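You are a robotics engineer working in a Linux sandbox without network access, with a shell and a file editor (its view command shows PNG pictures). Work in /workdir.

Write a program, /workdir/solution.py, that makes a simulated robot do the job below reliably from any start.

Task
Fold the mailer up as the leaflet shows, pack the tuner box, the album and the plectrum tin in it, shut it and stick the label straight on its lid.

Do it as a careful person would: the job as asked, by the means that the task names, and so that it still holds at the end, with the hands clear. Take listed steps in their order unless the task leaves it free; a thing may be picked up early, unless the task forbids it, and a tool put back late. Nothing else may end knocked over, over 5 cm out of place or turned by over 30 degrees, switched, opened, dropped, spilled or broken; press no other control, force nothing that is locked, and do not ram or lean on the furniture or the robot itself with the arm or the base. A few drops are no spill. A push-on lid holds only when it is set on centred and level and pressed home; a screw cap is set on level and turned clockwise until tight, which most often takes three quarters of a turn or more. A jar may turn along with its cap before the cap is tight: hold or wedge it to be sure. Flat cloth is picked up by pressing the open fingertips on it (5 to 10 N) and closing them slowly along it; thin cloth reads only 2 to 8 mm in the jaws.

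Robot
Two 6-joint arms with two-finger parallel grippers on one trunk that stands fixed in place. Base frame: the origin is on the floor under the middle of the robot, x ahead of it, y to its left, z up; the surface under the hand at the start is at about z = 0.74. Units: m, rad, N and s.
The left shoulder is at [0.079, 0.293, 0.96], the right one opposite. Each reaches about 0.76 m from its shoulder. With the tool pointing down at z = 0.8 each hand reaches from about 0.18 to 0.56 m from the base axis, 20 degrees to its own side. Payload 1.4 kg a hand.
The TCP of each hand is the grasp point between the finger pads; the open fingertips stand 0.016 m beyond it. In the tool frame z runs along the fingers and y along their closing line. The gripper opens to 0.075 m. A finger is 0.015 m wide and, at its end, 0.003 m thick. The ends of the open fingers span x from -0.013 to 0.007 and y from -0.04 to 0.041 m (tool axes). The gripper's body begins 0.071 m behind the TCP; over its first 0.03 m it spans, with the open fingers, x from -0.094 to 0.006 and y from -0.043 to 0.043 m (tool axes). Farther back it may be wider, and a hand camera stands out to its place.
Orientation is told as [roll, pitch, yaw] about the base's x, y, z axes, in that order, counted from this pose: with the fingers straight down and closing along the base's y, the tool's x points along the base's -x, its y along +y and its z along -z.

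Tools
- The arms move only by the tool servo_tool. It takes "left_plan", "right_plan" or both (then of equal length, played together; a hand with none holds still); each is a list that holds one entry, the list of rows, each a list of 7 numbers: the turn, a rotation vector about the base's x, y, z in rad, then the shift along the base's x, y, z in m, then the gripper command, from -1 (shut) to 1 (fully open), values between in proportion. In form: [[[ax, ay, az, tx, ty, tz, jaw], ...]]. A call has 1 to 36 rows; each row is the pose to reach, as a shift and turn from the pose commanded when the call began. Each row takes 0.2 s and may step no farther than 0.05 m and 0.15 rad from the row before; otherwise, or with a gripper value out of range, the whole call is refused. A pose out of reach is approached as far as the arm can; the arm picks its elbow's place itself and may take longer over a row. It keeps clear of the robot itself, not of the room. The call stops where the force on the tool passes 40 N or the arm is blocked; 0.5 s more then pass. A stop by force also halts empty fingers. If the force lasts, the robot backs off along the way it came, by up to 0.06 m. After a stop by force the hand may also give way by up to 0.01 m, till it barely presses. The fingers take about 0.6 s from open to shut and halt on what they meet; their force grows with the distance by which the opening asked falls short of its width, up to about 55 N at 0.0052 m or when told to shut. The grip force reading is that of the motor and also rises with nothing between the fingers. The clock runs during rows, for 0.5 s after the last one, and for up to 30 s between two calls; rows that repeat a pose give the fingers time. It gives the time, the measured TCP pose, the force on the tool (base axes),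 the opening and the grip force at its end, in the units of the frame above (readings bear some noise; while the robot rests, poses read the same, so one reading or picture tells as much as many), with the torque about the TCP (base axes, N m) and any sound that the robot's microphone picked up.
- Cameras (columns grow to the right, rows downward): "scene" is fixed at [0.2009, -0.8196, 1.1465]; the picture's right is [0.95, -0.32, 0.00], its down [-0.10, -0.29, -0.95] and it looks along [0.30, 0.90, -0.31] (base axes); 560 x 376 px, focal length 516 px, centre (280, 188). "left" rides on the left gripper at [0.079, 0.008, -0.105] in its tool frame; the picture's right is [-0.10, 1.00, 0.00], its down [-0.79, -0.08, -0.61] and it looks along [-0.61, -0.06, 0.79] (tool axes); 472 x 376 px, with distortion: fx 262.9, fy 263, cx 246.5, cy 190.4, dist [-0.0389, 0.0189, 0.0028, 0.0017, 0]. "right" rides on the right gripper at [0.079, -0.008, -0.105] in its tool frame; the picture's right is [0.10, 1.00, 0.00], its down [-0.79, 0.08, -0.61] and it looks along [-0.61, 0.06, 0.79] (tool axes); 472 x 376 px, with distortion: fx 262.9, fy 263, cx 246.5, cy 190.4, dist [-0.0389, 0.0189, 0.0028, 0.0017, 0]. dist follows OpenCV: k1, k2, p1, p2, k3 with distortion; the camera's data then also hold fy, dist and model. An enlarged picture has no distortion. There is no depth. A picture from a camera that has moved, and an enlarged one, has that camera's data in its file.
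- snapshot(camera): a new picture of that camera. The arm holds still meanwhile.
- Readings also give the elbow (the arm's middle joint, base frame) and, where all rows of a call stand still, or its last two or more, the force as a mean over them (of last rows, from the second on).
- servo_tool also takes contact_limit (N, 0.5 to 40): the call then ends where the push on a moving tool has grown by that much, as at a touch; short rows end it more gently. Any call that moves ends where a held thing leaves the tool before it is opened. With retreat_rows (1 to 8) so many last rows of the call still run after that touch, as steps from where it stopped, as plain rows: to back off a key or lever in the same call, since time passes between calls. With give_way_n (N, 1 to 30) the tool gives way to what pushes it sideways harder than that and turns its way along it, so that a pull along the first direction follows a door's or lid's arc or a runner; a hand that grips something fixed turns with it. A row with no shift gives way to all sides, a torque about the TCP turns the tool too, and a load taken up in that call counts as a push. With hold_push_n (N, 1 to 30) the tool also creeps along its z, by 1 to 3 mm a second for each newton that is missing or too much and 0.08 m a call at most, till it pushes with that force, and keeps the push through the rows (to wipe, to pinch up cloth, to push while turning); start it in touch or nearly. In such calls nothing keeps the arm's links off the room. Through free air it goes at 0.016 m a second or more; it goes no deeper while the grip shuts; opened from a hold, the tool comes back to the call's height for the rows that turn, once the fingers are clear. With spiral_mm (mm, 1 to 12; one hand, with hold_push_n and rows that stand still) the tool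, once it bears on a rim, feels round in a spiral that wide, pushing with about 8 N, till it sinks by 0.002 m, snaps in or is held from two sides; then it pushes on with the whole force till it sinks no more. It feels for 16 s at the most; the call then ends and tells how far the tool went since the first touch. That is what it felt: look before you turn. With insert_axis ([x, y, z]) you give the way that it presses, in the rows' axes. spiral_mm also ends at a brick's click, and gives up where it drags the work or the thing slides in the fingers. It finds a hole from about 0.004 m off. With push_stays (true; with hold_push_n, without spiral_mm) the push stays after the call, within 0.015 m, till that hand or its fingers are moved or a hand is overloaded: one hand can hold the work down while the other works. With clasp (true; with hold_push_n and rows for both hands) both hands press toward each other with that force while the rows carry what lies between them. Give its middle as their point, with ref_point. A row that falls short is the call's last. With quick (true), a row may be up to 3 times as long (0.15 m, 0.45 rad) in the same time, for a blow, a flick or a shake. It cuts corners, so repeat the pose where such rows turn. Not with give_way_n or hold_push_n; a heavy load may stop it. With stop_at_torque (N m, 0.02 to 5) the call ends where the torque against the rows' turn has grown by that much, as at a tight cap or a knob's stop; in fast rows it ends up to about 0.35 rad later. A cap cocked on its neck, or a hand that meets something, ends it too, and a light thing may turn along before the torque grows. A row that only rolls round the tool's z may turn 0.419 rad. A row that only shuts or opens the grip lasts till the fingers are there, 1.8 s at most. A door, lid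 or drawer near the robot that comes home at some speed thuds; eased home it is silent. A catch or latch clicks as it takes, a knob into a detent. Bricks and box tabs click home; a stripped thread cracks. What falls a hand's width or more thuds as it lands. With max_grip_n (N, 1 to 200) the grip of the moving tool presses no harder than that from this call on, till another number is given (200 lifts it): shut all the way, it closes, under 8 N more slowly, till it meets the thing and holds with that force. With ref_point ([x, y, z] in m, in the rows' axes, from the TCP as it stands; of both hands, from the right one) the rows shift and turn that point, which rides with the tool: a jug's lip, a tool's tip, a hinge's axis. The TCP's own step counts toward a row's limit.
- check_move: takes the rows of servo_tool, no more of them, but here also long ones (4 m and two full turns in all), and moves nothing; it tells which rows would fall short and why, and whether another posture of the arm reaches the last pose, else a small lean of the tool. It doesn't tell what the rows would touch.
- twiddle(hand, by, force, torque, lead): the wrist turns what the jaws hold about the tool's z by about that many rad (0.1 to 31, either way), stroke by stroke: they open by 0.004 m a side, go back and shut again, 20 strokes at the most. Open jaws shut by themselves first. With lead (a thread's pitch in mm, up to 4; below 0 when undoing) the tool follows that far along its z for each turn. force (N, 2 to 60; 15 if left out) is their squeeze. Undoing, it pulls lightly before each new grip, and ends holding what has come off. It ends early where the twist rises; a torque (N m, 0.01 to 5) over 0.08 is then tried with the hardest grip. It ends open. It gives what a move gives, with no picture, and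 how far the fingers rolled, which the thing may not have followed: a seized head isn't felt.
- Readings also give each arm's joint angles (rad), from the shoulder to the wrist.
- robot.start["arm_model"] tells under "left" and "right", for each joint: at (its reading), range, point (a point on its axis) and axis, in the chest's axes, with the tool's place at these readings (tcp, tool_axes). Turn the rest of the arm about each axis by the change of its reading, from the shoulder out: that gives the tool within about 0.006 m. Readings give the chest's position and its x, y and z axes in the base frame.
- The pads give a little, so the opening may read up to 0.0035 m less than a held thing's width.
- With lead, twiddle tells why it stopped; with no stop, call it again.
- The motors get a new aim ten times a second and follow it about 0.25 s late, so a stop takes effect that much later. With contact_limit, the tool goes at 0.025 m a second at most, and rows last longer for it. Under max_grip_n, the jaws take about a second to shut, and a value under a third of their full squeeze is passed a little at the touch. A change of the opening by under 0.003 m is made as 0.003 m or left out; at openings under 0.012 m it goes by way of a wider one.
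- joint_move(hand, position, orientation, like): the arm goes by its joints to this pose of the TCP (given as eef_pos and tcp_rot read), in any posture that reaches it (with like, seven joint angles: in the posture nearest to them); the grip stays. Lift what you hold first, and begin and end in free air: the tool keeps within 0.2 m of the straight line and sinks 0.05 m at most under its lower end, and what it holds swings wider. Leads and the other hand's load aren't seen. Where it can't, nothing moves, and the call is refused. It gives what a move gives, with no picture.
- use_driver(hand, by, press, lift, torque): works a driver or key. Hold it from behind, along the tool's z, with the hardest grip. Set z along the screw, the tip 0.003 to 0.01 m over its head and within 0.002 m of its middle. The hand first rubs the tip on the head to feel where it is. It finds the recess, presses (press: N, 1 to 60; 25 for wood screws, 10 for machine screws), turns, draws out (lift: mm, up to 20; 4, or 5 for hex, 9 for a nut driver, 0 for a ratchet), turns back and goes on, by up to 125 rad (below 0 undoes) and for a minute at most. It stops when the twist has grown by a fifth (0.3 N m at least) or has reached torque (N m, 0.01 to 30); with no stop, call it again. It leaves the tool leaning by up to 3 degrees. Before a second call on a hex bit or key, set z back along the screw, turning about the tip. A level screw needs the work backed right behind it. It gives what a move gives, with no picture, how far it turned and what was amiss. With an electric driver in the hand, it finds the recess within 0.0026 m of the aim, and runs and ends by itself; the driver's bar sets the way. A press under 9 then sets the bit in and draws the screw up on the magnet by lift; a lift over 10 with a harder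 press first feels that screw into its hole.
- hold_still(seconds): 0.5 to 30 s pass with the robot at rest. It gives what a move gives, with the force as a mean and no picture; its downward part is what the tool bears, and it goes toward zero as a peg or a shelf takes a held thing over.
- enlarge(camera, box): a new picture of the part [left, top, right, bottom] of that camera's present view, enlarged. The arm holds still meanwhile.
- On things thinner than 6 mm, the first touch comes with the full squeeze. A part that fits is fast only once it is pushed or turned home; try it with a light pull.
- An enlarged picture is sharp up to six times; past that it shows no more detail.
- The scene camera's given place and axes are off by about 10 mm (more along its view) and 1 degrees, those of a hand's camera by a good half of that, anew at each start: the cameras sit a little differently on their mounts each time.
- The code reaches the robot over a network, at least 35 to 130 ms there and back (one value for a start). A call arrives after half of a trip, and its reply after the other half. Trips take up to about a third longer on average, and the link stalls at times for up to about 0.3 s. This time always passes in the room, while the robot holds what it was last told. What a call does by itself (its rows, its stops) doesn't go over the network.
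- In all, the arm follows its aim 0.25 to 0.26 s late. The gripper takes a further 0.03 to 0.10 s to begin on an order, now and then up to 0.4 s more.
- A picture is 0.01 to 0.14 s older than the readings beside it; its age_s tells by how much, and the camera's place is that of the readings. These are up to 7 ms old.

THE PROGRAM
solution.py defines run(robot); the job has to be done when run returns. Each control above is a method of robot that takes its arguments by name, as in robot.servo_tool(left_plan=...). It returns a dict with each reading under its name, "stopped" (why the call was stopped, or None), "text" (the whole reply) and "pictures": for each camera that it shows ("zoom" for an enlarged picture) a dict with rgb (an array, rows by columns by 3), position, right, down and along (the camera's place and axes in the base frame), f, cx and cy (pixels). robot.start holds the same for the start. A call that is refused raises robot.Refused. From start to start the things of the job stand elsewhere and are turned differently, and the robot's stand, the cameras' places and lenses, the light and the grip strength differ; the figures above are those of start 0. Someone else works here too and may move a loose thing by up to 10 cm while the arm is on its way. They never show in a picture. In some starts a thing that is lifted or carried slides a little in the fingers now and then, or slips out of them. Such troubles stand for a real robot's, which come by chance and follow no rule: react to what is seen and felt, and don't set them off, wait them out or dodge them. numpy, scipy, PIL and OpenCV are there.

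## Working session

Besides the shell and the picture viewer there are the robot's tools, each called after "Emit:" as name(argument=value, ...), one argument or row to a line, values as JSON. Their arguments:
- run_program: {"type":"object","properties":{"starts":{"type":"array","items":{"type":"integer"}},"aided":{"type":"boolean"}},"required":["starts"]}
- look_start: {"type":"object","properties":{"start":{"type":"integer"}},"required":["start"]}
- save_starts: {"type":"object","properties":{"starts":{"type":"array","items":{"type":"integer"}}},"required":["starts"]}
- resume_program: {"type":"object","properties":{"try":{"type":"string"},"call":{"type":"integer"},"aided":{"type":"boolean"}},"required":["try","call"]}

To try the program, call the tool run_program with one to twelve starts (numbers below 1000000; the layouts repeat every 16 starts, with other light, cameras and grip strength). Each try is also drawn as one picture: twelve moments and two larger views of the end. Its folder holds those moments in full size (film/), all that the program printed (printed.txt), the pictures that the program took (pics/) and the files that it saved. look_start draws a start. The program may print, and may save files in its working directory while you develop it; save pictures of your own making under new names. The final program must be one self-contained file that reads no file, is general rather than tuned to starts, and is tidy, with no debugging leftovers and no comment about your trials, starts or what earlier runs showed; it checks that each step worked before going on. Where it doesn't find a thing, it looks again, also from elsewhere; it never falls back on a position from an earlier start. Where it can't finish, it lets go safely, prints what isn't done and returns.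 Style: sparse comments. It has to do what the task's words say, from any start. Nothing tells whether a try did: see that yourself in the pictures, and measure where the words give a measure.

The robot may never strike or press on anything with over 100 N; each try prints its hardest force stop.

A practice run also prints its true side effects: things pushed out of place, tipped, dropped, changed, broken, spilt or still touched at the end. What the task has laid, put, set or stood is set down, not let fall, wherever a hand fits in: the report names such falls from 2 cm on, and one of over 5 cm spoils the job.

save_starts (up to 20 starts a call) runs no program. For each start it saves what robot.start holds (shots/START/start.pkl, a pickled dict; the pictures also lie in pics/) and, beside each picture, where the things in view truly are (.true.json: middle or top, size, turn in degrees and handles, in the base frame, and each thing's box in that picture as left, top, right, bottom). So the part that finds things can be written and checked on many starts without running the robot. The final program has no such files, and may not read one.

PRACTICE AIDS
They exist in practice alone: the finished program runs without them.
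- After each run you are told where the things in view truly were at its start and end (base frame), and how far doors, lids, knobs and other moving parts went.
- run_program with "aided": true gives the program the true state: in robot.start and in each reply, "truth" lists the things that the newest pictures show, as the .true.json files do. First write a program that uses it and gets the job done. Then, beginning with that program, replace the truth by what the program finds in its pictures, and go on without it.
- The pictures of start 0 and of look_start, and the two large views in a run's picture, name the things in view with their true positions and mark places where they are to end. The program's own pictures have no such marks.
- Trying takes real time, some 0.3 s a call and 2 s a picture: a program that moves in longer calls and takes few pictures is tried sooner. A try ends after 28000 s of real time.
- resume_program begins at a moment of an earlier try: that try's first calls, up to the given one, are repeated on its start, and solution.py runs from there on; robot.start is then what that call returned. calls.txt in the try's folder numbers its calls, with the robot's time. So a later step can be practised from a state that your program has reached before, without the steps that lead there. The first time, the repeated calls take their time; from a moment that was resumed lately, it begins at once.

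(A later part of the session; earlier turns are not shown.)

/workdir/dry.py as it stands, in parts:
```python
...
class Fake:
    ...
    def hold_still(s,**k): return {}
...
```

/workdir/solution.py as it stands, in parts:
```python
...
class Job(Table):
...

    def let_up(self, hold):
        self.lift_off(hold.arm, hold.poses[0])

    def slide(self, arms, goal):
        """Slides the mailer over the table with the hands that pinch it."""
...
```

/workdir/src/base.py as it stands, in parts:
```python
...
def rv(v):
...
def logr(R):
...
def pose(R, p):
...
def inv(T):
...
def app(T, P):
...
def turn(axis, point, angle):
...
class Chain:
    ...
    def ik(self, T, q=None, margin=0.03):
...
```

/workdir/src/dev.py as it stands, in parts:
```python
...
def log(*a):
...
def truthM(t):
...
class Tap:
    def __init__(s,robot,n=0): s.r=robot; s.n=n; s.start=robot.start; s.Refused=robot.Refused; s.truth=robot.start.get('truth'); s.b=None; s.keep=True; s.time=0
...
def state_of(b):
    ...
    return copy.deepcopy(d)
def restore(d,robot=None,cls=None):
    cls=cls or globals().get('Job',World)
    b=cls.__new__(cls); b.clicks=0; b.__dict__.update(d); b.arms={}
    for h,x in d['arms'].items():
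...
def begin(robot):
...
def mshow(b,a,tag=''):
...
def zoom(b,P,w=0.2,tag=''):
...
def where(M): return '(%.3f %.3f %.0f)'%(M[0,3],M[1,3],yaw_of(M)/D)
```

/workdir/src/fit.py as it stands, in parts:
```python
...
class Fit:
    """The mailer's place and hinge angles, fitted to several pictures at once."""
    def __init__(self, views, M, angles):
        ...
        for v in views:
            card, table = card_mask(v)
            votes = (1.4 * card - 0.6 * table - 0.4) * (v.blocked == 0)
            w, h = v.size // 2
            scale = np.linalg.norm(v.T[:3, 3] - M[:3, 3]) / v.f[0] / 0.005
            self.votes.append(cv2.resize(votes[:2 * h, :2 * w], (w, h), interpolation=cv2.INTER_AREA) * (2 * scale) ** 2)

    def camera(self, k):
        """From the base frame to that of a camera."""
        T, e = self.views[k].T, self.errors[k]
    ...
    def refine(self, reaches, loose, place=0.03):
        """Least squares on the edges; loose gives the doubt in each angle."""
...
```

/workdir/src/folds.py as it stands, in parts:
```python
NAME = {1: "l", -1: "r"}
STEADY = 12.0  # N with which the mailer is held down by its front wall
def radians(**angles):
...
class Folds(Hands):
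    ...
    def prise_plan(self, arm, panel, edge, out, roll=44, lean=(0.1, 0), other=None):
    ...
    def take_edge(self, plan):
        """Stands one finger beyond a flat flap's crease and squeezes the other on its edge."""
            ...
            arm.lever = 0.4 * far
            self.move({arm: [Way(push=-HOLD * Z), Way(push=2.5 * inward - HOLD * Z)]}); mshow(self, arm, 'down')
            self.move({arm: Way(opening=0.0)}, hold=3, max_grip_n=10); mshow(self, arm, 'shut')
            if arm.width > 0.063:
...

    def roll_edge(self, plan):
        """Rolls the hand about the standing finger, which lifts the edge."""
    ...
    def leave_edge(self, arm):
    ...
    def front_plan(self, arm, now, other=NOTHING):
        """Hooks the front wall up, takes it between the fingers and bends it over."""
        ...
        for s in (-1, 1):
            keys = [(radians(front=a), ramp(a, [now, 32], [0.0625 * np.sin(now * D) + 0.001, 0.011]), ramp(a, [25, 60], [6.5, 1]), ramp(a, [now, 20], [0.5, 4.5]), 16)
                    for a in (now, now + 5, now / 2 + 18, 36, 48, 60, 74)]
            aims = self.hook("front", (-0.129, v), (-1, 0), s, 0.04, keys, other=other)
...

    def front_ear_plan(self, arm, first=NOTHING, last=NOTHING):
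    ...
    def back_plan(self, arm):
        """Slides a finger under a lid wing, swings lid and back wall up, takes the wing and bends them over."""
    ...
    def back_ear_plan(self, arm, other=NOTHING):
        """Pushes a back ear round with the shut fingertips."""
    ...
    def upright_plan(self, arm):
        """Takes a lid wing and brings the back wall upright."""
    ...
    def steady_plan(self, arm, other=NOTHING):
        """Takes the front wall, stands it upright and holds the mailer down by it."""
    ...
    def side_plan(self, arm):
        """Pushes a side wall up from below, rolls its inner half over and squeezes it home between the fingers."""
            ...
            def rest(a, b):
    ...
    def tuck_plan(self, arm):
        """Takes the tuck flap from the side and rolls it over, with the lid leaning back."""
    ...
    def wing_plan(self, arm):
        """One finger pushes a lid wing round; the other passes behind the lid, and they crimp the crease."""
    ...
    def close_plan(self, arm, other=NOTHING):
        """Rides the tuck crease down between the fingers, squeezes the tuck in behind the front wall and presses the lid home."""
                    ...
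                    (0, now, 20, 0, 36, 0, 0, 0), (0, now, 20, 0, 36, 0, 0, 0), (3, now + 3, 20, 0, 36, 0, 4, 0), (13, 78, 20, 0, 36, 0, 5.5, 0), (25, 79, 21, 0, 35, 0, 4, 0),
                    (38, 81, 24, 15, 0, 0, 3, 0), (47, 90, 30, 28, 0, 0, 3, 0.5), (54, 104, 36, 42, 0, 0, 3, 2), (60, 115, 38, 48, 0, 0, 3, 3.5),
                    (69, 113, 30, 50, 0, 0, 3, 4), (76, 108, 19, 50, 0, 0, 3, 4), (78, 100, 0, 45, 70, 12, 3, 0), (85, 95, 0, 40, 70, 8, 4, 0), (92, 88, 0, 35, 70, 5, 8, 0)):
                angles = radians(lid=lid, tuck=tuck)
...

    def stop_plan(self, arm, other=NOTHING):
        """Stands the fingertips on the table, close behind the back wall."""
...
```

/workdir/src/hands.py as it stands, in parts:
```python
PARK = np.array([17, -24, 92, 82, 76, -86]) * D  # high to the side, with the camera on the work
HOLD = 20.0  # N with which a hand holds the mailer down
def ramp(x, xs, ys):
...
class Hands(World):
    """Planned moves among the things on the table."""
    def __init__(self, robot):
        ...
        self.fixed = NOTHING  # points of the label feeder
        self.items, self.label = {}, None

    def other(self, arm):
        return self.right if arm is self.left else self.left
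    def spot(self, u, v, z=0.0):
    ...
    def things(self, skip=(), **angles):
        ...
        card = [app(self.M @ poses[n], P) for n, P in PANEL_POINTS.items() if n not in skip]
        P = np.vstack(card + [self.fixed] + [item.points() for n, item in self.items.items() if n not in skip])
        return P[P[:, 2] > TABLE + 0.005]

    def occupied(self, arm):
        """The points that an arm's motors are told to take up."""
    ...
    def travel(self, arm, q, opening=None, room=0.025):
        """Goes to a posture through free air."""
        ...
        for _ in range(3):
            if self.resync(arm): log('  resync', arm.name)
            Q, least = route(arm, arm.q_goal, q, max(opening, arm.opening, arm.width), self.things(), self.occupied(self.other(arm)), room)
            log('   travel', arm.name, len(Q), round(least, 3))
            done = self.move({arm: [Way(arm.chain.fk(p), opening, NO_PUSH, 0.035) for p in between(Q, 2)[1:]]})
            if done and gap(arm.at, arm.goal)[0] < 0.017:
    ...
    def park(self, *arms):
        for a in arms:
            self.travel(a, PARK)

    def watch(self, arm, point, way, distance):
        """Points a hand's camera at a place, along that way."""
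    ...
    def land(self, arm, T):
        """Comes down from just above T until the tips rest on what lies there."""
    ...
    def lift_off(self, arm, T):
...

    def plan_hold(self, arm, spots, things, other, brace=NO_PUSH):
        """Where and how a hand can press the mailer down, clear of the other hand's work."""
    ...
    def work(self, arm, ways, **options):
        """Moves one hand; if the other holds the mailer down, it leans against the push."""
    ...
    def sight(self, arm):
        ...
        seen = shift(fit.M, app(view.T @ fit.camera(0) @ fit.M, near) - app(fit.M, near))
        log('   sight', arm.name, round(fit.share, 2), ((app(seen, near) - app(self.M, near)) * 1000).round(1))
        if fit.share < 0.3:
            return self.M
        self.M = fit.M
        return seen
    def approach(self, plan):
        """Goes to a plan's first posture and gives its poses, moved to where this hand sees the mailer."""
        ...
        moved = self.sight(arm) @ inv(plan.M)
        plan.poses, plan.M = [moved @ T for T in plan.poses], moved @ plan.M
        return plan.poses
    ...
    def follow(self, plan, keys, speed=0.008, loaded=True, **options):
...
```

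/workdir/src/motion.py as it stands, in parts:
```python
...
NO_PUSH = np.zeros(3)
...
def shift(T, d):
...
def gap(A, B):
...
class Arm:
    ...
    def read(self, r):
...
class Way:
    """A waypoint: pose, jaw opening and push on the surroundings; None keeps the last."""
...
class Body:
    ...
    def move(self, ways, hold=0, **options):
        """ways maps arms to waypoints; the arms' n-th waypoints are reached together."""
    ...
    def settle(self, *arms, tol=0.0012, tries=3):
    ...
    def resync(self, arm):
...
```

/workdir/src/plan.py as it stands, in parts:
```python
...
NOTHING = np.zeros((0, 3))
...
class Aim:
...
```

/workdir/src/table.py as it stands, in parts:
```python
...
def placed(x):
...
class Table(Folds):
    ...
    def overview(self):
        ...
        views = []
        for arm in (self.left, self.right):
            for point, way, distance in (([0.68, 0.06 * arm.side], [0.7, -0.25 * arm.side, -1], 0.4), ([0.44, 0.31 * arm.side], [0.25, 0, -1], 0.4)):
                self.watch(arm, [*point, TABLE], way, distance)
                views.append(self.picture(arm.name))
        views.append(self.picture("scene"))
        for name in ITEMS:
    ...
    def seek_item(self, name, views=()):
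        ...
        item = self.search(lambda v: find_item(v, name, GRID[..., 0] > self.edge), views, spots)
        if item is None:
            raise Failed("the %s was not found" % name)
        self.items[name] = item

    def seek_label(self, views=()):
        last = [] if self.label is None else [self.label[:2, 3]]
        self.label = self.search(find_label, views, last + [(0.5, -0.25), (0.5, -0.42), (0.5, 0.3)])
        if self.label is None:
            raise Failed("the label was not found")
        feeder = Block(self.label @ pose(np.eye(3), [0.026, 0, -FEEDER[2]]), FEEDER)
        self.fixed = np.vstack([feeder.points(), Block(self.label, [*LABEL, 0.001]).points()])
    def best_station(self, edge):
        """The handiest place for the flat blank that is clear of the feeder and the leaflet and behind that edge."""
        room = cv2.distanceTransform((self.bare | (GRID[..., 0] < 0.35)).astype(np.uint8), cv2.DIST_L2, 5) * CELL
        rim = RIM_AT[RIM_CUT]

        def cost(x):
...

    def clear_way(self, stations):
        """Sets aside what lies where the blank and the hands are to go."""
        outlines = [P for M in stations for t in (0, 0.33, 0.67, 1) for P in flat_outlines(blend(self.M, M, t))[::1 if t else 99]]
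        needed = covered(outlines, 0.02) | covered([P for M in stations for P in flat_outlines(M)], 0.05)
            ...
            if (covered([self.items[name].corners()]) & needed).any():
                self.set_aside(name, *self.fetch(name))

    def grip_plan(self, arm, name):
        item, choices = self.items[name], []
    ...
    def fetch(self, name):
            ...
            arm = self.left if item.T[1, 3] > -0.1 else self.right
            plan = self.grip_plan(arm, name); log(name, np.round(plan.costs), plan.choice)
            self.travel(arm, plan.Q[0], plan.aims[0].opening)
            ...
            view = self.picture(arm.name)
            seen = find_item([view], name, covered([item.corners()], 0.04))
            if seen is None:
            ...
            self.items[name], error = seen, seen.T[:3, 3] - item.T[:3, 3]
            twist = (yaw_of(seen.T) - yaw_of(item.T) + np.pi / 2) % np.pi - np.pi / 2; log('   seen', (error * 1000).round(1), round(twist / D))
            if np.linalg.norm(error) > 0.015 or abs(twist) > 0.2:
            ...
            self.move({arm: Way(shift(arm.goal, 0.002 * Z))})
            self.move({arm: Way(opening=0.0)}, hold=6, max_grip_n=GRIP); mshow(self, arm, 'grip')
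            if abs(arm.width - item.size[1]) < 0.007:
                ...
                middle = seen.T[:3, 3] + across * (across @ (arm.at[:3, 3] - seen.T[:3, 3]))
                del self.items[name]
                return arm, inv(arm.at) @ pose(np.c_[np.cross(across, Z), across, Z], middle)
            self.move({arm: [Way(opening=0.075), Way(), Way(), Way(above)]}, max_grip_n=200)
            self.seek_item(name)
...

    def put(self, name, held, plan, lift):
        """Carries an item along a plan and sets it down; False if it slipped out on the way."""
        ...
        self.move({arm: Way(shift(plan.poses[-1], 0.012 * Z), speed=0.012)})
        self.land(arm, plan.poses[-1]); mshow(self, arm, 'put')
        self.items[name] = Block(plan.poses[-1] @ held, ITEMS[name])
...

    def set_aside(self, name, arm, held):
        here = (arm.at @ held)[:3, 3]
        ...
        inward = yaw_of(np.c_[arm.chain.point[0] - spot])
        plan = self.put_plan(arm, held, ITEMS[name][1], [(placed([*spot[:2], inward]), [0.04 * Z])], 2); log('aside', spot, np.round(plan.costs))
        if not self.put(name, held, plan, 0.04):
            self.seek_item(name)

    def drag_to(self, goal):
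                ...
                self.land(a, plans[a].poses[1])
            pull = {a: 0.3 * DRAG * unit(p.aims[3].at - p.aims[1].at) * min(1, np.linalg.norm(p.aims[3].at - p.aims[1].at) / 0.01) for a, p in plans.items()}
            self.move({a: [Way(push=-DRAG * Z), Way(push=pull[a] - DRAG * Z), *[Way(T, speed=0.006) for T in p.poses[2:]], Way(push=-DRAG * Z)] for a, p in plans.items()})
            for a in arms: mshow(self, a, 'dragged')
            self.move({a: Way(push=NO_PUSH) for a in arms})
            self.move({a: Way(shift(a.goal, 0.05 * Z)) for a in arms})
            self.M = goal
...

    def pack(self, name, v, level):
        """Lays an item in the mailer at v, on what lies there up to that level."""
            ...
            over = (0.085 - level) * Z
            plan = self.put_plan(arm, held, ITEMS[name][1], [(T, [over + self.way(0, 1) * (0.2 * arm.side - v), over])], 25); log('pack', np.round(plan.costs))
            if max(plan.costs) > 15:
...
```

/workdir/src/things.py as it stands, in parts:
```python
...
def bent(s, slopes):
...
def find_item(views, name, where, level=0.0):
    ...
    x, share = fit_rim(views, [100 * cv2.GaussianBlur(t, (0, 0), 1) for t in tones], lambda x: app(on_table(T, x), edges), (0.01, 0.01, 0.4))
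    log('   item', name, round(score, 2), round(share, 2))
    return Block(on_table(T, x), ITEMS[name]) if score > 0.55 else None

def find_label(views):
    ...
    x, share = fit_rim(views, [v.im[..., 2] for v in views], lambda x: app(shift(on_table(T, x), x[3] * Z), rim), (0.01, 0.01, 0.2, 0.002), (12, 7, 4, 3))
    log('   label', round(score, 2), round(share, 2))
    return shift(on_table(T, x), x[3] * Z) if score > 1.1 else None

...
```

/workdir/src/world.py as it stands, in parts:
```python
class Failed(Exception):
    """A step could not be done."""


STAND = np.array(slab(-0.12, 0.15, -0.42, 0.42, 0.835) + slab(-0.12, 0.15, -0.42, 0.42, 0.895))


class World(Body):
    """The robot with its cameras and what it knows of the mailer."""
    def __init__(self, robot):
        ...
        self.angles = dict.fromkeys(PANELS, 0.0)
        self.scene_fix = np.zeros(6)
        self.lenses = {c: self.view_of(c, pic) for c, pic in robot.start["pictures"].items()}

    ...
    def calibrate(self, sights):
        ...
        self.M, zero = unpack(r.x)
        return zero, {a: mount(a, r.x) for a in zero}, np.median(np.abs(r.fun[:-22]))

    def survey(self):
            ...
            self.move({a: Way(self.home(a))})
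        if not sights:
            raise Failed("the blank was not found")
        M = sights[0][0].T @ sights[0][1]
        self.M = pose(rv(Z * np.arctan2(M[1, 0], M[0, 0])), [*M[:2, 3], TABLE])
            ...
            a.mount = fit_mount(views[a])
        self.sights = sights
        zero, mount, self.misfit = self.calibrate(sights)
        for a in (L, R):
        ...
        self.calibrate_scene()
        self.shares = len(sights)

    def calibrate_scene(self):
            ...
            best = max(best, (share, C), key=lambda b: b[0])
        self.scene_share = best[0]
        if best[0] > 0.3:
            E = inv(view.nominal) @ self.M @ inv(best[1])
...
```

```bash
cd /workdir; cp src/job.py exp/job_old.txt; cp src/table.py exp/table_old.txt
cat > src/job.py <<'EOF'


class Job(Label):
    """The steps of the job. Each begins and ends with the hands clear, so that it can be done over."""

    def degrees(self, name):
        return self.angles[name] / D

    def expect(self, **angles):
        self.angles.update(radians(**angles))

    def finish(self, *arms):
        self.park(*arms)
        self.look(0.012, **self.loose)

    def open_off(self, arm, opening=0.03, back=0.06):
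        self.move({arm: Way(opening=opening, push=NO_PUSH)}, hold=2)
        self.move({arm: Way(shift(arm.goal, -back * arm.goal[:3, 2]))})

    def steady(self, holder, *plans):
        """Takes the front wall, clear of the other hand's plans."""
        plan = self.steady_plan(holder, np.vstack([NOTHING] + [p.swept() for p in plans]))
        self.approach(plan)
        self.follow(plan, (1, 2))
        self.move({holder: Way()}, hold=3)
        require(holder.width > 0.0008, "the front wall was missed")
        self.follow(plan, [3], loaded=False)
        self.expect(front=90)

    def take_station(self, edge=0.0):
        """Slides the mailer by its front wall to where it is handiest."""
        goal = self.best_station(self.edge - edge)
        distance, angle = gap(self.M, goal)
        if distance < 0.016 and angle < 5 * D:
            return
        arm = self.right if self.M[1, 3] < 0.04 else self.left
        self.steady(arm)
        for _ in range(3):
            self.move({arm: Way(goal @ inv(self.M) @ arm.goal, speed=0.012)})
            self.M = goal
            self.look(0.016)
            distance, angle = gap(self.M, goal)
            if distance < 0.009 and angle < 3 * D:
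                break
        self.open_off(arm)
        self.park(arm)
        self.look(front=(66, 99))

    def prise_front(self):
        """Lifts the front wall's edge off the table; the left hand stays on the mailer."""
        L, R = self.left, self.right
        prise = self.prise_plan(R, "front", (-0.129, -0.06), (-1, 0), 30)
        swept = np.vstack([prise.swept(), self.front_plan(R, 12).swept(slice(0, 11))])
        for _ in range(4):
            if self.degrees("front") < 5.5:
                self.take_edge(prise)
            hold = self.plan_hold(L, [(0.03, 0.02), (0.03, 0.05)], self.things(front=90 * D), swept, self.way(-1, 0) * 5)
            self.hold(hold)
            if self.degrees("front") < 5.5:
                self.work(R, [Way(push=self.way(1, 0) * 9 - HOLD * Z)])
                self.move({R: Way()}, hold=2, max_grip_n=17)
                for way in self.roll_edge(prise):
                    self.work(R, [way])
                self.work(R, [Way(push=-HOLD * Z)])
                self.leave_edge(R)
                self.look(0.004, front=(0, 30))
            if self.degrees("front") >= 5.5:
                return hold
            self.let_up(hold)
        raise Failed("the front wall stays flat")

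    def raise_front(self):
        L, R = self.left, self.right
        self.loose = dict(front=(0, 105), fear_l=(-24, 9), fear_r=(-24, 9))
        if self.degrees("front") > 76:
            return
        hold = self.prise_front()
        plan = self.front_plan(R, self.degrees("front"), self.occupied(L))
        poses = self.approach(plan)
        self.land(R, poses[1])
        T = shift(poses[2], self.way(1, 0) * 0.002)
        T[2, 3] = R.at[2, 3] - 0.002
        self.move({R: Way(T, speed=0.004)})
        self.follow(plan, range(2, 11), 0.006)
        self.move({R: Way()}, hold=3)
        require(R.width > 0.0008, "the front wall was missed")
        self.let_up(hold)
        self.park(L)
        self.follow(plan, range(11, 16), 0.005)
        self.robot.hold_still(seconds=20)
        self.follow(plan, (14, 13, 12, 11))
        self.open_off(R)
        self.expect(front=87)
        self.finish(R)
        require(self.degrees("front") > 70, "the front wall doesn't stand")

    def lift_wing(self, plan):
        """Tips the mailer by its front wall, so that a fingertip gets under the lid's wing."""
        L, R = self.left, self.right
        poses = self.approach(plan)
        self.land(L, poses[1])
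        down = R.goal
        self.move({R: Way(turn(self.way(1, 0), down[:3, 3], 1.5 * D) @ turn(self.way(0, 1), self.spot(0.316, 0), 7 * D) @ down, speed=0.01)})
        T = poses[2].copy()
        T[2, 3] = L.at[2, 3] - 0.001
        self.move({L: Way(T, speed=0.005)})
        self.move({R: Way(down, speed=0.01)})
        self.open_off(R, 0.02)

    def raise_back(self):
        L, R = self.left, self.right
        self.loose = dict(back=(0, 105), lid=(-15, 24), wing_l=(-24, 24), bear_l=(-24, 9), bear_r=(-24, 9))
        if self.degrees("back") > 45:
            return
        self.take_station(0.05)
        plan = self.back_plan(L)
        swing = np.vstack([self.things(back=a * D) for a in (10, 45, 70, 90, 104)])
        hold = self.plan_hold(R, [(-0.01, 0.0), (-0.02, -0.015)], swing, plan.swept(slice(0, 12)), self.way(1, 0) * 2)
        self.steady(R)
        self.lift_wing(plan)
        self.hold(hold)
        before = self.M
        self.look(back=(0, 18), wing_l=(0, 30))
        plan.poses = [self.M @ inv(before) @ T for T in plan.poses]
        self.follow(plan, range(3, 11))
        self.move({L: Way()}, hold=3)
        require(L.width > 0.0008, "the lid's wing was missed")
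        self.expect(back=105, wing_l=0)
        self.follow(plan, (11, 12))
        self.let_up(hold)
        self.park(R)
        self.follow(plan, range(13, 17))
        self.robot.hold_still(seconds=30)
        self.follow(plan, (15, 14, 13, 12, 17), 0.01, False)
        self.open_off(L, 0.06, 0.07)
        self.expect(back=87, lid=0)
        self.finish(L)
        require(self.degrees("back") > 55, "the back wall doesn't stand")

    def fold_front_ears(self):
        self.loose = dict(front=(66, 96), fear_l=(-15, 111), fear_r=(-15, 111))
        self.take_station()
        arms = self.left, self.right
        plans = {a: self.front_ear_plan(a) for a in arms}
        for a in arms:
            self.approach(plans[a])
            self.follow(plans[a], [1])
        self.move({a: Way(plans[a].poses[2], 0.0) for a in arms}, hold=3)
        require(all(a.width > 0.0008 for a in arms), "a front ear was missed")
        for a in arms:
            self.follow(plans[a], range(3, 10))
            self.robot.hold_still(seconds=4)
            self.follow(plans[a], (8, 7, 6))
        self.move({a: Way(opening=0.02) for a in arms}, hold=2)
        self.move({a: Way(shift(a.goal, -0.05 * a.goal[:3, 2])) for a in arms})
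        self.expect(fear_l=88, fear_r=88)
        self.finish(*arms)
        require(min(self.degrees("fear_l"), self.degrees("fear_r")) > 70, "the front ears aren't in")

    def fold_back_ear(self, arm):
        k, ear = arm.side, "bear_" + NAME[arm.side]
        self.loose = {"back": (51, 99), ear: (-15, 120)}
        if self.degrees(ear) > 78:
            return
        self.take_station()
        plan = self.back_ear_plan(arm)
        hold = self.plan_hold(self.other(arm), [(0.0, -k * 0.03), (0.0, -k * 0.05), (0.01, -k * 0.065)], self.things(), plan.swept(), self.way(0, k))
        self.approach(plan)
        self.hold(hold)
        n = len(plan.Q)
        self.follow(plan, range(1, n))
        self.robot.hold_still(seconds=4)
        self.follow(plan, range(n - 2, max(n - 8, 0), -1), loaded=False)
        self.move({arm: Way(shift(arm.goal, -0.06 * arm.goal[:3, 2]))})
        self.expect(**{ear: 90})
        self.let_up(hold)
        self.finish(hold.arm, arm)
        require(self.degrees(ear) > 72, "a back ear isn't in")

    def stand_back(self):
        self.loose = dict(back=(51, 99), lid=(-15, 24))
        if self.degrees("back") > 84:
            return
        arm = self.left
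        plan = self.upright_plan(arm)
        self.approach(plan)
        self.follow(plan, (1, 2))
        self.move({arm: Way()}, hold=3)
        self.follow(plan, range(3, 7))
        self.expect(back=86)
        self.finish(arm)
        require(self.degrees("back") > 78, "the back wall leans")

    def fold_side(self, arm):
        holder, k = self.other(arm), arm.side
        outer, top, inner = (part + NAME[k] for part in ("outer_", "top_", "inner_"))
        self.loose = {outer: (0, 93), top: (0, 102), inner: (0, 102)}
        self.take_station()
        plan = self.side_plan(arm)
        self.steady(holder, plan)
        poses, down = self.approach(plan), holder.goal
        tip = turn(self.way(k, 0), self.spot(0, -k * 0.108), 4.5 * D) @ turn(self.way(0, 1), self.spot(0.0665, 0), 4 * D)
        self.follow(plan, [1])
        self.move({holder: Way(tip @ down, speed=0.004)})
        self.follow(plan, [2], 0.005)
        self.move({holder: [Way(down, speed=0.004), Way(push=-STEADY * Z)], arm: Way(poses[3], push=plan.aims[3].push, speed=0.004)})
        clicks = self.clicks
        self.follow(plan, range(4, 22), 0.005)
        for stroke in range(6):
            self.follow(plan, [22], 0.005, max_grip_n=200)
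            self.move({arm: Way()}, hold=4)
            self.move({arm: Way()}, hold=2, max_grip_n=14 + 2 * stroke)
            self.move({arm: [Way(push=-(10 + 2 * stroke) * Z), Way(poses[23], speed=0.002)]})
            self.move({arm: Way(push=NO_PUSH)})
            arm.rest()
            self.move({arm: Way(opening=0.016)}, hold=1, max_grip_n=200)
            if self.clicks > clicks:
                break
            self.move({arm: Way(poses[22])})
        require(self.clicks > clicks, "a side wall didn't click home")
        self.open_off(arm)
        self.open_off(holder)
        self.expect(**{outer: 90, top: 84, inner: 96})
        self.loose = {}
        self.finish(holder, arm)

    def fold_tuck(self, arm):
        plan = self.tuck_plan(arm)
        self.approach(plan)
        self.follow(plan, (1, 2))
        self.move({arm: Way()}, hold=3)
        require(arm.width > 0.0008, "the tuck flap was missed")
        self.follow(plan, range(3, 9))
        self.robot.hold_still(seconds=5)
        self.follow(plan, (7, 6, 5, 9, 10))
        self.expect(tuck=66)
        self.park(arm)
        self.look(tuck=(0, 99), lid=(-24, 15))

    def fold_wing(self, arm):
        wing, holder = "wing_" + NAME[arm.side], self.other(arm)
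        self.loose = {"lid": (-24, 24), "tuck": (0, 99), wing: (-9, 129)}
        self.take_station()
        self.steady(holder, self.tuck_plan(arm), self.wing_plan(arm))
        self.move({holder: Way(push=-STEADY * Z)})
        if self.degrees("tuck") < 50:
            self.fold_tuck(arm)
        plan = self.wing_plan(arm)
        self.approach(plan)
        self.follow(plan, range(1, 13), 0.006)
        self.robot.hold_still(seconds=3)
        self.follow(plan, [13])
        self.expect(**{wing: 95})
        self.park(arm)
        self.open_off(holder)
        self.finish(holder)
        require(self.degrees(wing) > 78 and self.degrees("tuck") > 50, "the lid's flaps don't stay folded")

    def close_lid(self):
        self.loose = dict(lid=(-12, 96), tuck=(51, 99))
        if self.degrees("lid") < 75:
            self.take_station()
            pairs = []
            for arm in (self.left, self.right):
                stop = self.stop_plan(self.other(arm))
                plan = self.close_plan(arm, stop.swept(slice(1, 2)))
                pairs.append((plan, self.stop_plan(stop.arm, plan.swept())))
            plan, stop = min(pairs, key=lambda p: p[0].cost + p[1].cost)
            arm = plan.arm
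            self.land(stop.arm, self.approach(stop)[1])
            self.move({stop.arm: Way(push=-10 * Z)})
            self.approach(plan)
            for k in range(1, 14):
                self.move({arm: Way(plan.poses[k], plan.aims[k].opening, plan.aims[k].push, 0.005)})
            self.lift_off(arm, shift(arm.goal, 0.06 * Z))
            self.expect(lid=90, tuck=90)
            self.park(arm)
            self.let_up(stop)
            self.finish(stop.arm)
            require(self.degrees("lid") > 75, "the lid isn't shut")
        self.dab(self.left, [(-0.05, 0.0)], 0.0, 12)
        self.expect(lid=90, tuck=90)
        self.finish(self.left)
        require(self.degrees("lid") > 82, "the lid isn't shut")

    def let_go(self):
        """Sets down what is carried, opens both hands and takes them away."""
        for arm in self.arms.values():
            if np.abs(arm.q - PARK).max() < 0.2:
                continue
            arm.lever = np.zeros(3)
            self.move({arm: Way(push=NO_PUSH)})
            arm.rest(False)
            if arm is self.carrier:
                self.land(arm, pose(arm.goal[:3, :3], [*arm.goal[:2, 3], TABLE + 0.006]))
            self.move({arm: Way(opening=min(max(arm.width + 0.02, 0.03), 0.075))}, hold=2, max_grip_n=200)
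            self.move({arm: Way(shift(arm.goal, 0.02 * Z - 0.04 * arm.goal[:3, 2]))})
        self.carrier = None
        self.park(self.left, self.right)

    def attempt(self, step, *args):
        """Does a step, and does it over where it fails; gives the trouble that remains."""
        trouble = None
        for _ in range(4):
            try:
                if trouble:
                    self.let_go()
                    if self.M is not None:
                        self.look(0.024, **self.loose)
                self.loose = {}
                return step(*args)
            except (Failed, self.robot.Refused) as e:
                trouble = e
        return trouble

    def steps(self):
        L, R = self.left, self.right
        return [("find the blank", self.survey), ("find the things", self.overview), ("make room", self.make_room),
                ("raise the front wall", self.raise_front), ("raise the back wall", self.raise_back),
                ("fold the front ears in", self.fold_front_ears),
                ("fold the left back ear in", self.fold_back_ear, L), ("fold the right back ear in", self.fold_back_ear, R),
                ("stand the back wall upright", self.stand_back),
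                ("lock the left side", self.fold_side, L), ("lock the right side", self.fold_side, R),
                ("pack the tuner box", self.pack, "tuner box", -0.038, 0.0), ("pack the album", self.pack, "album", -0.03, 0.018),
                ("pack the plectrum tin", self.pack, "plectrum tin", 0.035, 0.0),
                ("fold the tuck flap and the left wing", self.fold_wing, L), ("fold the right wing", self.fold_wing, R),
                ("shut the lid", self.close_lid), ("stick the label on", self.stick_label), ("smooth the label", self.smooth_label)]
EOF
cat > src/label.py <<'EOF'


ROOT = pose(np.c_[Z, -X, -Y], [0, 0, 0])  # the pinched label in the hand: x along it, z out of its face
LID = 0.0655  # height of the shut lid
FIELD = np.array([0.002, -0.02])  # where on the lid the leaflet has the label


class Label(Table):
    """Taking the label off its feeder and sticking it on the lid."""

    def peel_plan(self, arm):
        R = self.label[:3, :3] @ rv(Y * 35 * D)
        keys = (-0.04, 0.01, 0.026), (0, 0, 0.026), (0, 0, 0), (0.008, 0.02, 0), (0.02, 0.05, 0), (0.035, 0.08, 0), (0.035, 0.12, 0), (0.035, 0.16, 0)
        aims = [Aim(app(self.label, [NIP - LABEL[0] / 2 + x, 0, z]), leans=[(-Y, R[:, 2], 25), (Z, R[:, 0], 15)], opening=opening,
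                    things=self.things(["feeder"]), other=self.occupied(self.other(arm))) for x, z, opening in keys]
        return self.plan(arm, [aims], 2)

    def peel(self, arm):
        """Pinches the label's free end and peels it off its backing."""
        self.seek_label()
        plan = self.peel_plan(arm)
        self.travel(arm, plan.Q[0], 0.026)
        self.settle(arm)
        seen = find_label(self.views(Block(self.label, [*LABEL, 0.001]).corners(), 0.08))
        require(seen is not None and gap(seen, self.label)[0] < 0.012, "the label has moved")
        self.follow(plan, [1], 0.004)
        self.settle(arm)
        self.follow(plan, [2])
        self.move({arm: Way()}, hold=3)
        self.follow(plan, range(3, 8), 0.004)

    def lay_plan(self, arm, root, sag, pitches):
        """Sets the label's far end down first and lets the rest down behind it."""
        far, u, choices = self.spot(FIELD[0] + LABEL[0] / 2 - 0.002, FIELD[1], LID), self.way(1, 0), []
        for p in np.array(pitches) * D:
            leans = [(root[:3, 1], self.way(0, 1), 60), (root[:3, 0], u * np.cos(p) - Z * np.sin(p), 12), (root[:3, 0], u, 1.5)]
            hang, aims = (p + 0.8 * sag, p + sag), []
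            for slopes, up in ((hang, 0.025), (hang, 0), ((0.8 * p, 0.7 * p), 0), ((0.57 * p, 0.35 * p), 0), ((0.33 * p, 0), 0), ((0, 0), 0.001)):
                reach, drop = bent(LABEL[0] - NIP, [p, *slopes])
                aims.append(Aim(far - reach * u + (drop + up) * Z, root[:3, 3], leans, things=self.things(), other=self.occupied(self.other(arm))))
            choices.append(aims)
        plan = self.plan(arm, choices, 2)
        plan.pitch = pitches[plan.choice]
        return plan

    def see_held_label(self, arm, root, sag):
        """How the label sits in the hand and hangs, as seen together with the mailer."""
        points = [self.spot(u, v, z) for u in (-0.07, 0.07) for v in (-0.11, 0.11) for z in (0, 0.17)]
        views = [v for v in (self.zoom(c, points, 0.01) for c in (self.other(arm).name, "scene")) if v]
        fit = Fit(views, self.M, self.angles)
        fit.refine((14, 9, 5, 3, 3), {}, 0.015)
        if fit.share < 0.4:
            fit = self.look(0.016)
            views = fit.views
        self.M = fit.M
        for k, view in enumerate(views):
            view.T = inv(fit.camera(k))
        x, share = fit_rim(views, [v.im[..., 2] for v in views], lambda x: app(arm.at @ nudge(root, x), hanging(sag + x[6])),
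                           (0.008, 0.005, 0.003, 0.04, 0.1, 0.08, 0.15))
        return nudge(root, x), sag + x[6], share

    def stick_label(self):
        helper, arm = self.left, self.right
        self.park(helper)
        self.peel(arm)
        root, sag = ROOT, 0.15
        plan = self.lay_plan(arm, root, sag, (35, 45, 55))
        self.travel(arm, arm.chain.ik(shift(plan.poses[0], 0.03 * Z), plan.Q[0])[0], 0.0, 0.05)
        self.watch(helper, self.spot(0.02, -0.02, 0.1), self.way(-0.45, -0.55, -0.7), 0.25)
        for _ in range(3):
            root, sag, share = self.see_held_label(arm, root, sag)
            require(share > 0.3, "the label isn't in the hand")
            plan = self.lay_plan(arm, root, sag, [plan.pitch])
            self.follow(plan, [0])
            self.settle(arm)
        for T in plan.poses[1:]:
            self.move({arm: Way(T, speed=0.003)})
            self.settle(arm, tries=1)
        hold = self.dab_plan(helper, [(FIELD[0] + 0.01, FIELD[1] + 0.005)], 0.0, 10, (-0.3, -0.5))
        self.travel(helper, hold.Q[0], 0.0)
        self.land(helper, hold.poses[1])
        self.move({helper: Way(push=-10 * Z)})
        self.move({arm: Way(opening=0.016)}, hold=2)
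        self.move({arm: [Way(shift(arm.goal, -back * self.way(1, 0) - down * Z), speed=0.003)
                         for back, down in ((0.006, 0.003), (0.012, 0.006), (0.02, 0.008), (0.03, 0.008), (0.045, 0.005), (0.06, -0.02))]})
        self.let_up(hold)
        self.park(helper, arm)

    def dab_plan(self, arm, spots, opening, force, lean):
        choices, things, other = [], self.things(["lid", "tuck"]), self.occupied(self.other(arm))
        for s in (-1, 1):
            leans, aims = [(Z, self.way(*lean, -1), 2), (Y * s, self.way(0, 1), 20 if opening else 0)], []
            for p in spots:
                aims += [Aim(self.spot(*p, LID + 0.025), leans=leans, opening=opening, other=other),
                         Aim(self.spot(*p, LID), leans=leans, opening=opening, push=-force * Z, things=things, other=other)]
            choices.append(aims)
        return self.plan(arm, choices, 8)

    def dab(self, arm, spots, opening, force):
        """Presses on the lid with the fingertips, at one spot after another."""
        plan = self.dab_plan(arm, spots, opening, force, (0.1, -0.2 * arm.side))
        poses = self.approach(plan)
        for above, down in zip(poses[::2], poses[1::2]):
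            self.move({arm: [Way(above), Way(shift(down, -0.003 * Z), speed=0.005), Way(push=-force * Z), Way(), Way(), Way(push=NO_PUSH), Way(above, speed=0.01)]})

    def smooth_label(self):
        self.look()
        for opening in (0.016, 0.054):
            self.dab(self.right, [FIELD + [u, 0] for u in (0, 0.022, 0.044, -0.022, -0.044)], opening, 8)
        self.park(self.right)
        self.look(lid=(12, 96))
EOF
cat > src/main.py <<'EOF'


def run(robot):
    job = Job(robot)
    steps = job.steps()
    for k, (_, step, *args) in enumerate(steps):
        trouble = job.attempt(step, *args)
        if trouble:
            job.attempt(job.let_go)
            print("Stopped because %s. Not done: %s." % (trouble, ", ".join(s[0] for s in steps[k:])))
            return
    print("The mailer is packed, shut and labelled.")
EOF
python3 - <<'EOF'
import re
def sub(f,a,b,n=1):
    s=open(f).read(); assert a in s,(f,a); open(f,'w').write(s.replace(a,b) if n==0 else s.replace(a,b,n))
open('srcs','w').write("src/base.py src/motion.py src/vision.py src/fit.py src/plan.py src/things.py src/world.py src/hands.py src/folds.py src/table.py src/label.py src/job.py src/main.py src/dev.py\n")
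# world
sub('src/world.py','''    """A step could not be done."""
''','''    """A step could not be done."""


def require(condition, trouble):
    if not condition:
        raise Failed(trouble)
''')
sub('src/world.py','''        self.scene_fix = np.zeros(6)
''','''        self.loose = {}  # the ranges of the hinges that the present step may move
        self.scene_fix = np.zeros(6)
''')
sub('src/world.py','''        if not sights:
            raise Failed("the blank was not found")
''','''        require(sights, "the blank was not found")
''')
sub('src/world.py','''        self.sights = sights
        zero, mount, self.misfit = self.calibrate(sights)''','''        zero, mount = self.calibrate(sights)''')
sub('src/world.py',", np.median(np.abs(r.fun[:-22]))","")
sub('src/world.py',"        self.shares = len(sights)\n","")
sub('src/world.py',"        self.scene_share = best[0]\n","")
# hands
sub('src/hands.py','''        self.items, self.label = {}, None
''','''        self.items, self.label = {}, None
        self.carrier = None  # the arm that holds an item
''')
sub('src/hands.py',"P = np.vstack(card + [self.fixed] + [item","P = np.vstack(card + [self.fixed] * (\"feeder\" not in skip) + [item")
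sub('src/hands.py',"            if self.resync(arm): log('  resync', arm.name)\n","            self.resync(arm)\n")
sub('src/hands.py',"            log('   travel', arm.name, len(Q), round(least, 3))\n","")
sub('src/hands.py','''        for a in arms:
            self.travel(a, PARK)
''','''        for a in arms:
            if np.abs(a.q - PARK).max() > 0.1:
                self.travel(a, PARK)
''')
sub('src/hands.py','''    def plan_hold(''','''    def let_up(self, hold):
        self.lift_off(hold.arm, hold.poses[0])

    def plan_hold(''')
sub('src/hands.py','''        log('   sight', arm.name, round(fit.share, 2), ((app(seen, near) - app(self.M, near)) * 1000).round(1))
        if fit.share < 0.3:
            return self.M
''','''        if fit.share < 0.35:
            return self.look(0.016).M
''')
sub('src/hands.py','''        plan.poses, plan.M =''','''        distance, angle = gap(moved @ plan.poses[1], plan.poses[1])
        require(distance < 0.03 and angle < 12 * D, "the mailer has moved")
        plan.poses, plan.M =''')
# folds
sub('src/folds.py',"; mshow(self, arm, 'down')","")
sub('src/folds.py',"; mshow(self, arm, 'shut')","")
sub('src/folds.py',"for a in (now, now + 5, now / 2 + 18, 36, 48, 60, 74)]","for a in np.maximum((now, now + 5, now / 2 + 18, 36, 48, 60, 74), now)]")
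sub('src/folds.py',"ramp(a, [now, 32], [0.0625 * np.sin(now * D) + 0.001, 0.011]), ramp(a, [25, 60], [6.5, 1]), ramp(a, [now, 20], [0.5, 4.5])","ramp(a, [now, max(32, now + 5)], [min(0.0625 * np.sin(now * D), 0.02) + 0.001, 0.011]), ramp(a, [25, 60], [6.5, 1]),\n                     ramp(a, [now, max(20, now + 5)], [0.5, 4.5])")
sub('src/folds.py',"(54, 104, 36, 42, 0, 0, 3, 2), (60, 115, 38, 48, 0, 0, 3, 3.5),","(54, 104, 36, 42, 0, 0, 3, 1.5), (60, 113, 38, 48, 0, 0, 3, 2.5),")
sub('src/folds.py',"(69, 113, 30, 50, 0, 0, 3, 4), (76, 108, 19, 50, 0, 0, 3, 4)","(69, 111, 30, 50, 0, 0, 3, 2.5), (76, 106, 19, 50, 0, 0, 3, 2.5)")
# things
sub('src/things.py',"    log('   item', name, round(score, 2), round(share, 2))\n","    DEV('item', name, score, share)\n")
sub('src/things.py',"    log('   label', round(score, 2), round(share, 2))\n","    DEV('label', score, share)\n")
sub('src/things.py','''        card, table = card_mask(v)
        flat, seen = from_above(v, (card | table).astype(np.float32), 0.0)
        bare |= seen & (flat > 0.5)
''','''        card, table = card_mask(v)
        ratio = v.im[..., 2] / (v.im[..., 1] + 1)
        flat, seen = from_above(v, ratio * table, 0.0)
        near = seen & (flat > 0) & (np.abs(GRID[..., 0] - 0.45) < 0.15) & (np.abs(GRID[..., 1]) < 0.4)
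        if near.any():
            flat, _ = from_above(v, (card | table & (ratio < np.median(flat[near]) + 0.06)).astype(np.float32), 0.0)
            bare |= seen & (flat > 0.5)
''')
# table
f='src/table.py'
sub(f,'''        for arm in (self.left, self.right):
            for point, way, distance in (([0.68, 0.06 * arm.side], [0.7, -0.25 * arm.side, -1], 0.4), ([0.44, 0.31 * arm.side], [0.25, 0, -1], 0.4)):
                self.watch(arm, [*point, TABLE], way, distance)
                views.append(self.picture(arm.name))
''','''        for arm, point, way in ((self.left, (0.68, 0.06), (0.7, -0.25)), (self.left, (0.5, 0.33), (0.3, 0)), (self.left, (0.3, 0.3), (0.1, 0)),
                                (self.right, (0.68, -0.06), (0.7, 0.25)), (self.right, (0.44, -0.31), (0.25, 0))):
            self.watch(arm, [*point, TABLE], [*way, -1], 0.4)
            views.append(self.picture(arm.name))
''')
sub(f,'''        if item is None:
            raise Failed("the %s was not found" % name)
''','''        require(item, "the %s was not found" % name)
''')
sub(f,'''        self.label = self.search(find_label, views, last + [(0.5, -0.25), (0.5, -0.42), (0.5, 0.3)])
        if self.label is None:
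            raise Failed("the label was not found")
''','''        label = self.search(find_label, views, last + [(0.5, -0.25), (0.5, -0.42), (0.5, 0.3)])
        require(label is not None, "the label was not found")
        self.label = label
''')
sub(f,'''"""The handiest place for the flat blank that is clear of the feeder and the leaflet and behind that edge."""''','''"""The handiest place for the mailer that is clear of the feeder and the leaflet and behind that edge."""''')
sub(f,'''        rim = RIM_AT[RIM_CUT]
''','''        rim = each(frames(np.eye(4), self.angles)[RIM_PANEL[RIM_CUT]], RIM_AT[RIM_CUT])
        rim = rim[rim[:, 2] < 0.03]
''')
sub(f,'''    def clear_way(self, stations):
        """Sets aside what lies where the blank and the hands are to go."""
''','''    def make_room(self):
        """Sets aside what lies where the blank and the hands are to go, and slides the blank into place."""
        stations = self.best_station(self.edge), self.best_station(self.edge - 0.05), placed(STATION)
''')
sub(f,'''                self.set_aside(name, *self.fetch(name))
''','''                self.set_aside(name, *self.fetch(name))
        self.drag_to(stations[0])
''')
sub(f,"; log(name, np.round(plan.costs), plan.choice)","")
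sub(f,"; log('   seen', (error * 1000).round(1), round(twist / D))","")
sub(f,"; mshow(self, arm, 'grip')","")
sub(f,"; mshow(self, arm, 'put')","")
sub(f,"; log('aside', spot, np.round(plan.costs))","")
sub(f,"            for a in arms: mshow(self, a, 'dragged')\n","")
sub(f,"; log('pack', np.round(plan.costs))","")
sub(f,"seen = find_item([view], name, covered([item.corners()], 0.04))","seen = find_item([view], name, covered([item.corners()], 0.04), item.T[2, 3] - TABLE)")
sub(f,"                del self.items[name]\n","                del self.items[name]\n                self.carrier = arm\n")
s=open(f).read()
a=s.index("    def put(self"); b=s.index("    def set_aside")
s=s[:a]+'''    def put(self, name, held, plan):
        """Carries an item along a plan, sets it down and sees where it lies."""
        arm, width = plan.arm, ITEMS[name][1]
        self.move({arm: Way(shift(arm.goal, 0.04 * Z), speed=0.015)})
        for leg in (lambda: self.travel(arm, plan.Q[0], 0.0, 0.035), lambda: self.move({arm: [Way(T, speed=0.02) for T in plan.poses[:-1]]}),
                    lambda: self.move({arm: Way(shift(plan.poses[-1], 0.012 * Z), speed=0.012)})):
            if arm.width > width - 0.008:
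                last = arm.at @ held
                leg()
        self.carrier = None
        if arm.width > width - 0.008:
            self.land(arm, plan.poses[-1])
            last = plan.poses[-1] @ held
            self.move({arm: Way(opening=width + 0.012)}, hold=2, max_grip_n=200)
            self.move({arm: Way(plan.poses[-2], speed=0.015)})
        self.move({arm: Way(opening=0.075)}, max_grip_n=200)
        self.items[name] = Block(last, ITEMS[name])
        seen = find_item([self.picture(arm.name)], name, covered([self.items[name].corners()], 0.04), (plan.poses[-1] @ held)[2, 3] - TABLE)
        if seen:
            self.items[name] = seen
        else:
            self.seek_item(name)

'''+s[b:]
s=s.replace('''        if not self.put(name, held, plan, 0.04):
            self.seek_item(name)
''','''        self.put(name, held, plan)
''')
a=s.index("    def pack(self")
s=s[:a]+'''    def packed(self, name):
        """Whether an item lies in the mailer, clear of where the lid's flaps come down."""
        u, v, _ = app(inv(self.M), self.items[name].corners()).T
        return np.abs(v).max() < 0.09 and -0.052 < u.min() and u.max() < 0.068

    def pack(self, name, v, level):
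        """Lays an item in the mailer at v, on what lies there up to that level."""
        if name not in self.items:
            self.seek_item(name)
        for _ in range(5):
            if self.packed(name):
                self.park(self.left, self.right)
                self.look()
                return
            arm, held = self.fetch(name)
            T = self.M @ pose(rv(Z * arm.side * np.pi / 2), [-0.002, v, THICK + level])
            over = (0.085 - level) * Z
            plan = self.put_plan(arm, held, ITEMS[name][1], [(T, [over + self.way(0, 1) * (0.2 * arm.side - v), over])], 25)
            if max(plan.costs) > 15:
                self.set_aside(name, arm, held)
            else:
                self.put(name, held, plan)
        raise Failed("the %s is not packed" % name)
'''
a=s.index("            pull = {a:"); b=s.index("            self.move({a: Way(push=NO_PUSH) for a in arms})\n            self.move({a: Way(shift(a.goal, 0.05")
s=s[:a]+'''            pull = {a: 0.45 * DRAG * (p.aims[3].at - p.aims[1].at) / max(np.linalg.norm(p.aims[3].at - p.aims[1].at), 0.008) for a, p in plans.items()}
            self.move({a: [Way(push=-DRAG * Z), Way(push=pull[a] - DRAG * Z), *[Way(T, speed=0.006) for T in p.poses[2:]]] for a, p in plans.items()})
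            for _ in range(3):
                short = {a: (p.poses[3] - a.at)[:3, 3] * [1, 1, 0] for a, p in plans.items()}
                if max(map(np.linalg.norm, short.values())) > 0.004:
                    self.move({a: Way(shift(a.goal, 0.8 * d), speed=0.004) for a, d in short.items()})
            self.move({a: Way(push=-DRAG * Z) for a in arms})
'''+s[b:]
s=s.replace('''            self.move({a: Way(push=NO_PUSH) for a in arms})
            self.move({a: Way(shift(a.goal, 0.05 * Z)) for a in arms})''','''            self.move({a: [Way(pose(a.goal[:3, :3], a.at[:3, 3]), push=NO_PUSH), Way(shift(a.at, 0.05 * Z))] for a in arms})''')
open(f,'w').write(s)
EOF
cat >> src/dev.py <<'EOF'

# ---- whole-job logging
VERB=False
def DEV(*a):
    log('    ',*[round(x,2) if isinstance(x,float) else x for x in a])
_plan=Hands.plan
def _logged_plan(b,arm,choices,smooth):
    import sys
    p=_plan(b,arm,choices,smooth); who=sys._getframe(1).f_code.co_name
    if max(p.costs)>12 or VERB: log('    plan',who,arm.name[0],p.choice,np.round(p.costs).astype(int))
    return p
Hands.plan=_logged_plan
_route=route
def route(arm,*a):
    Q,least=_route(arm,*a)
    if least<0.006: log('    route',arm.name[0],round(least,3))
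    return Q,least
_sight=Hands.sight; _refine=Fit.refine; _fits=[]
def _logged_refine(f,*a,**k):
    _refine(f,*a,**k); _fits[:]=[f]
Fit.refine=_logged_refine
def _logged_sight(b,arm):
    M0=b.M; near=app(inv(M0),arm.at[:3,3])*[1,1,0]; S=_sight(b,arm); d=(app(S,near)-app(M0,near))*1000
    if _fits[0].share<0.55 or np.abs(d).max()>6 or VERB: log('    sight',b.robot.n,arm.name[0],round(_fits[0].share,2),d.round(1))
    return S
Hands.sight=_logged_sight
_init=Failed.__init__
def _failed(e,*a): log('  FAILED:',*a); Exception.__init__(e,*a)
Failed.__init__=_failed
_held=Label.see_held_label
def _logged_held(b,arm,root,sag):
    r=_held(b,arm,root,sag); E=inv(ROOT)@r[0]; log('    held label',(E[:3,3]*1000).round(1),(logr(E[:3,:3])/D).round(1),round(r[1],2),round(r[2],2)); return r
Label.see_held_label=_logged_held
def truth_line(b):
    t={x['name']:x for x in b.robot.truth or []}; o=[]
    if 'mailer' in t:
        T=truthM(b.robot.truth); o.append(where(T))
        for n in (*ITEMS,'label'):
            if n in t:
                p=app(inv(T),t[n]['centre'])*1000
                if np.abs(p[:2]).max()<130: o.append('%s %s %.0f/%s'%(n[:5],p.round().astype(int),(t[n]['yaw']-yaw_of(T)/D+90)%180-90,t[n].get('tilt')))
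    return ' '.join(o)
def drive(robot,last=99,tries=None):
    b=begin(robot); b.__dict__.setdefault('k',0); steps=b.steps()
    while b.k<min(len(steps),last+1):
        what,step,*args=steps[b.k]
        if tries==1:
            try: b.loose={}; trouble=step(*args)
            except Failed as e: trouble=e
        else: trouble=b.attempt(step,*args)
        if b.k==0 and robot.start.get('truth'): b.G=b.M@inv(truthM(robot.start['truth']))
        if trouble: log('STOPPED at',b.k,what,trouble); print('STOPPED at',b.k,what,trouble); b.picture('scene'); return b
        b.k+=1; pickle.dump(state_of(b),open('s%02d.state'%b.k,'wb')); log('== %d %s | call %d t %.0f |'%(b.k,what,b.robot.n,b.robot.time),truth_line(b))
    print('DONE',b.k); return b
EOF
sed -i 's/^def restore(d,robot=None,cls=None):/def restore(d,robot=None,cls=None):/; s/b=cls.__new__(cls); b.clicks=0;/b=cls.__new__(cls); b.clicks=0; b.loose={}; b.carrier=None;/' src/dev.py
cat > exp/all.py <<'EOF'
def run(robot):
    drive(robot,tries=1)
EOF
./mk.sh exp/all.py; grep -n "log(\|mshow\|tshow" src/{base,motion,vision,fit,plan,things,world,hands,folds,table,label,job}.py
```

```text
(no output)
```

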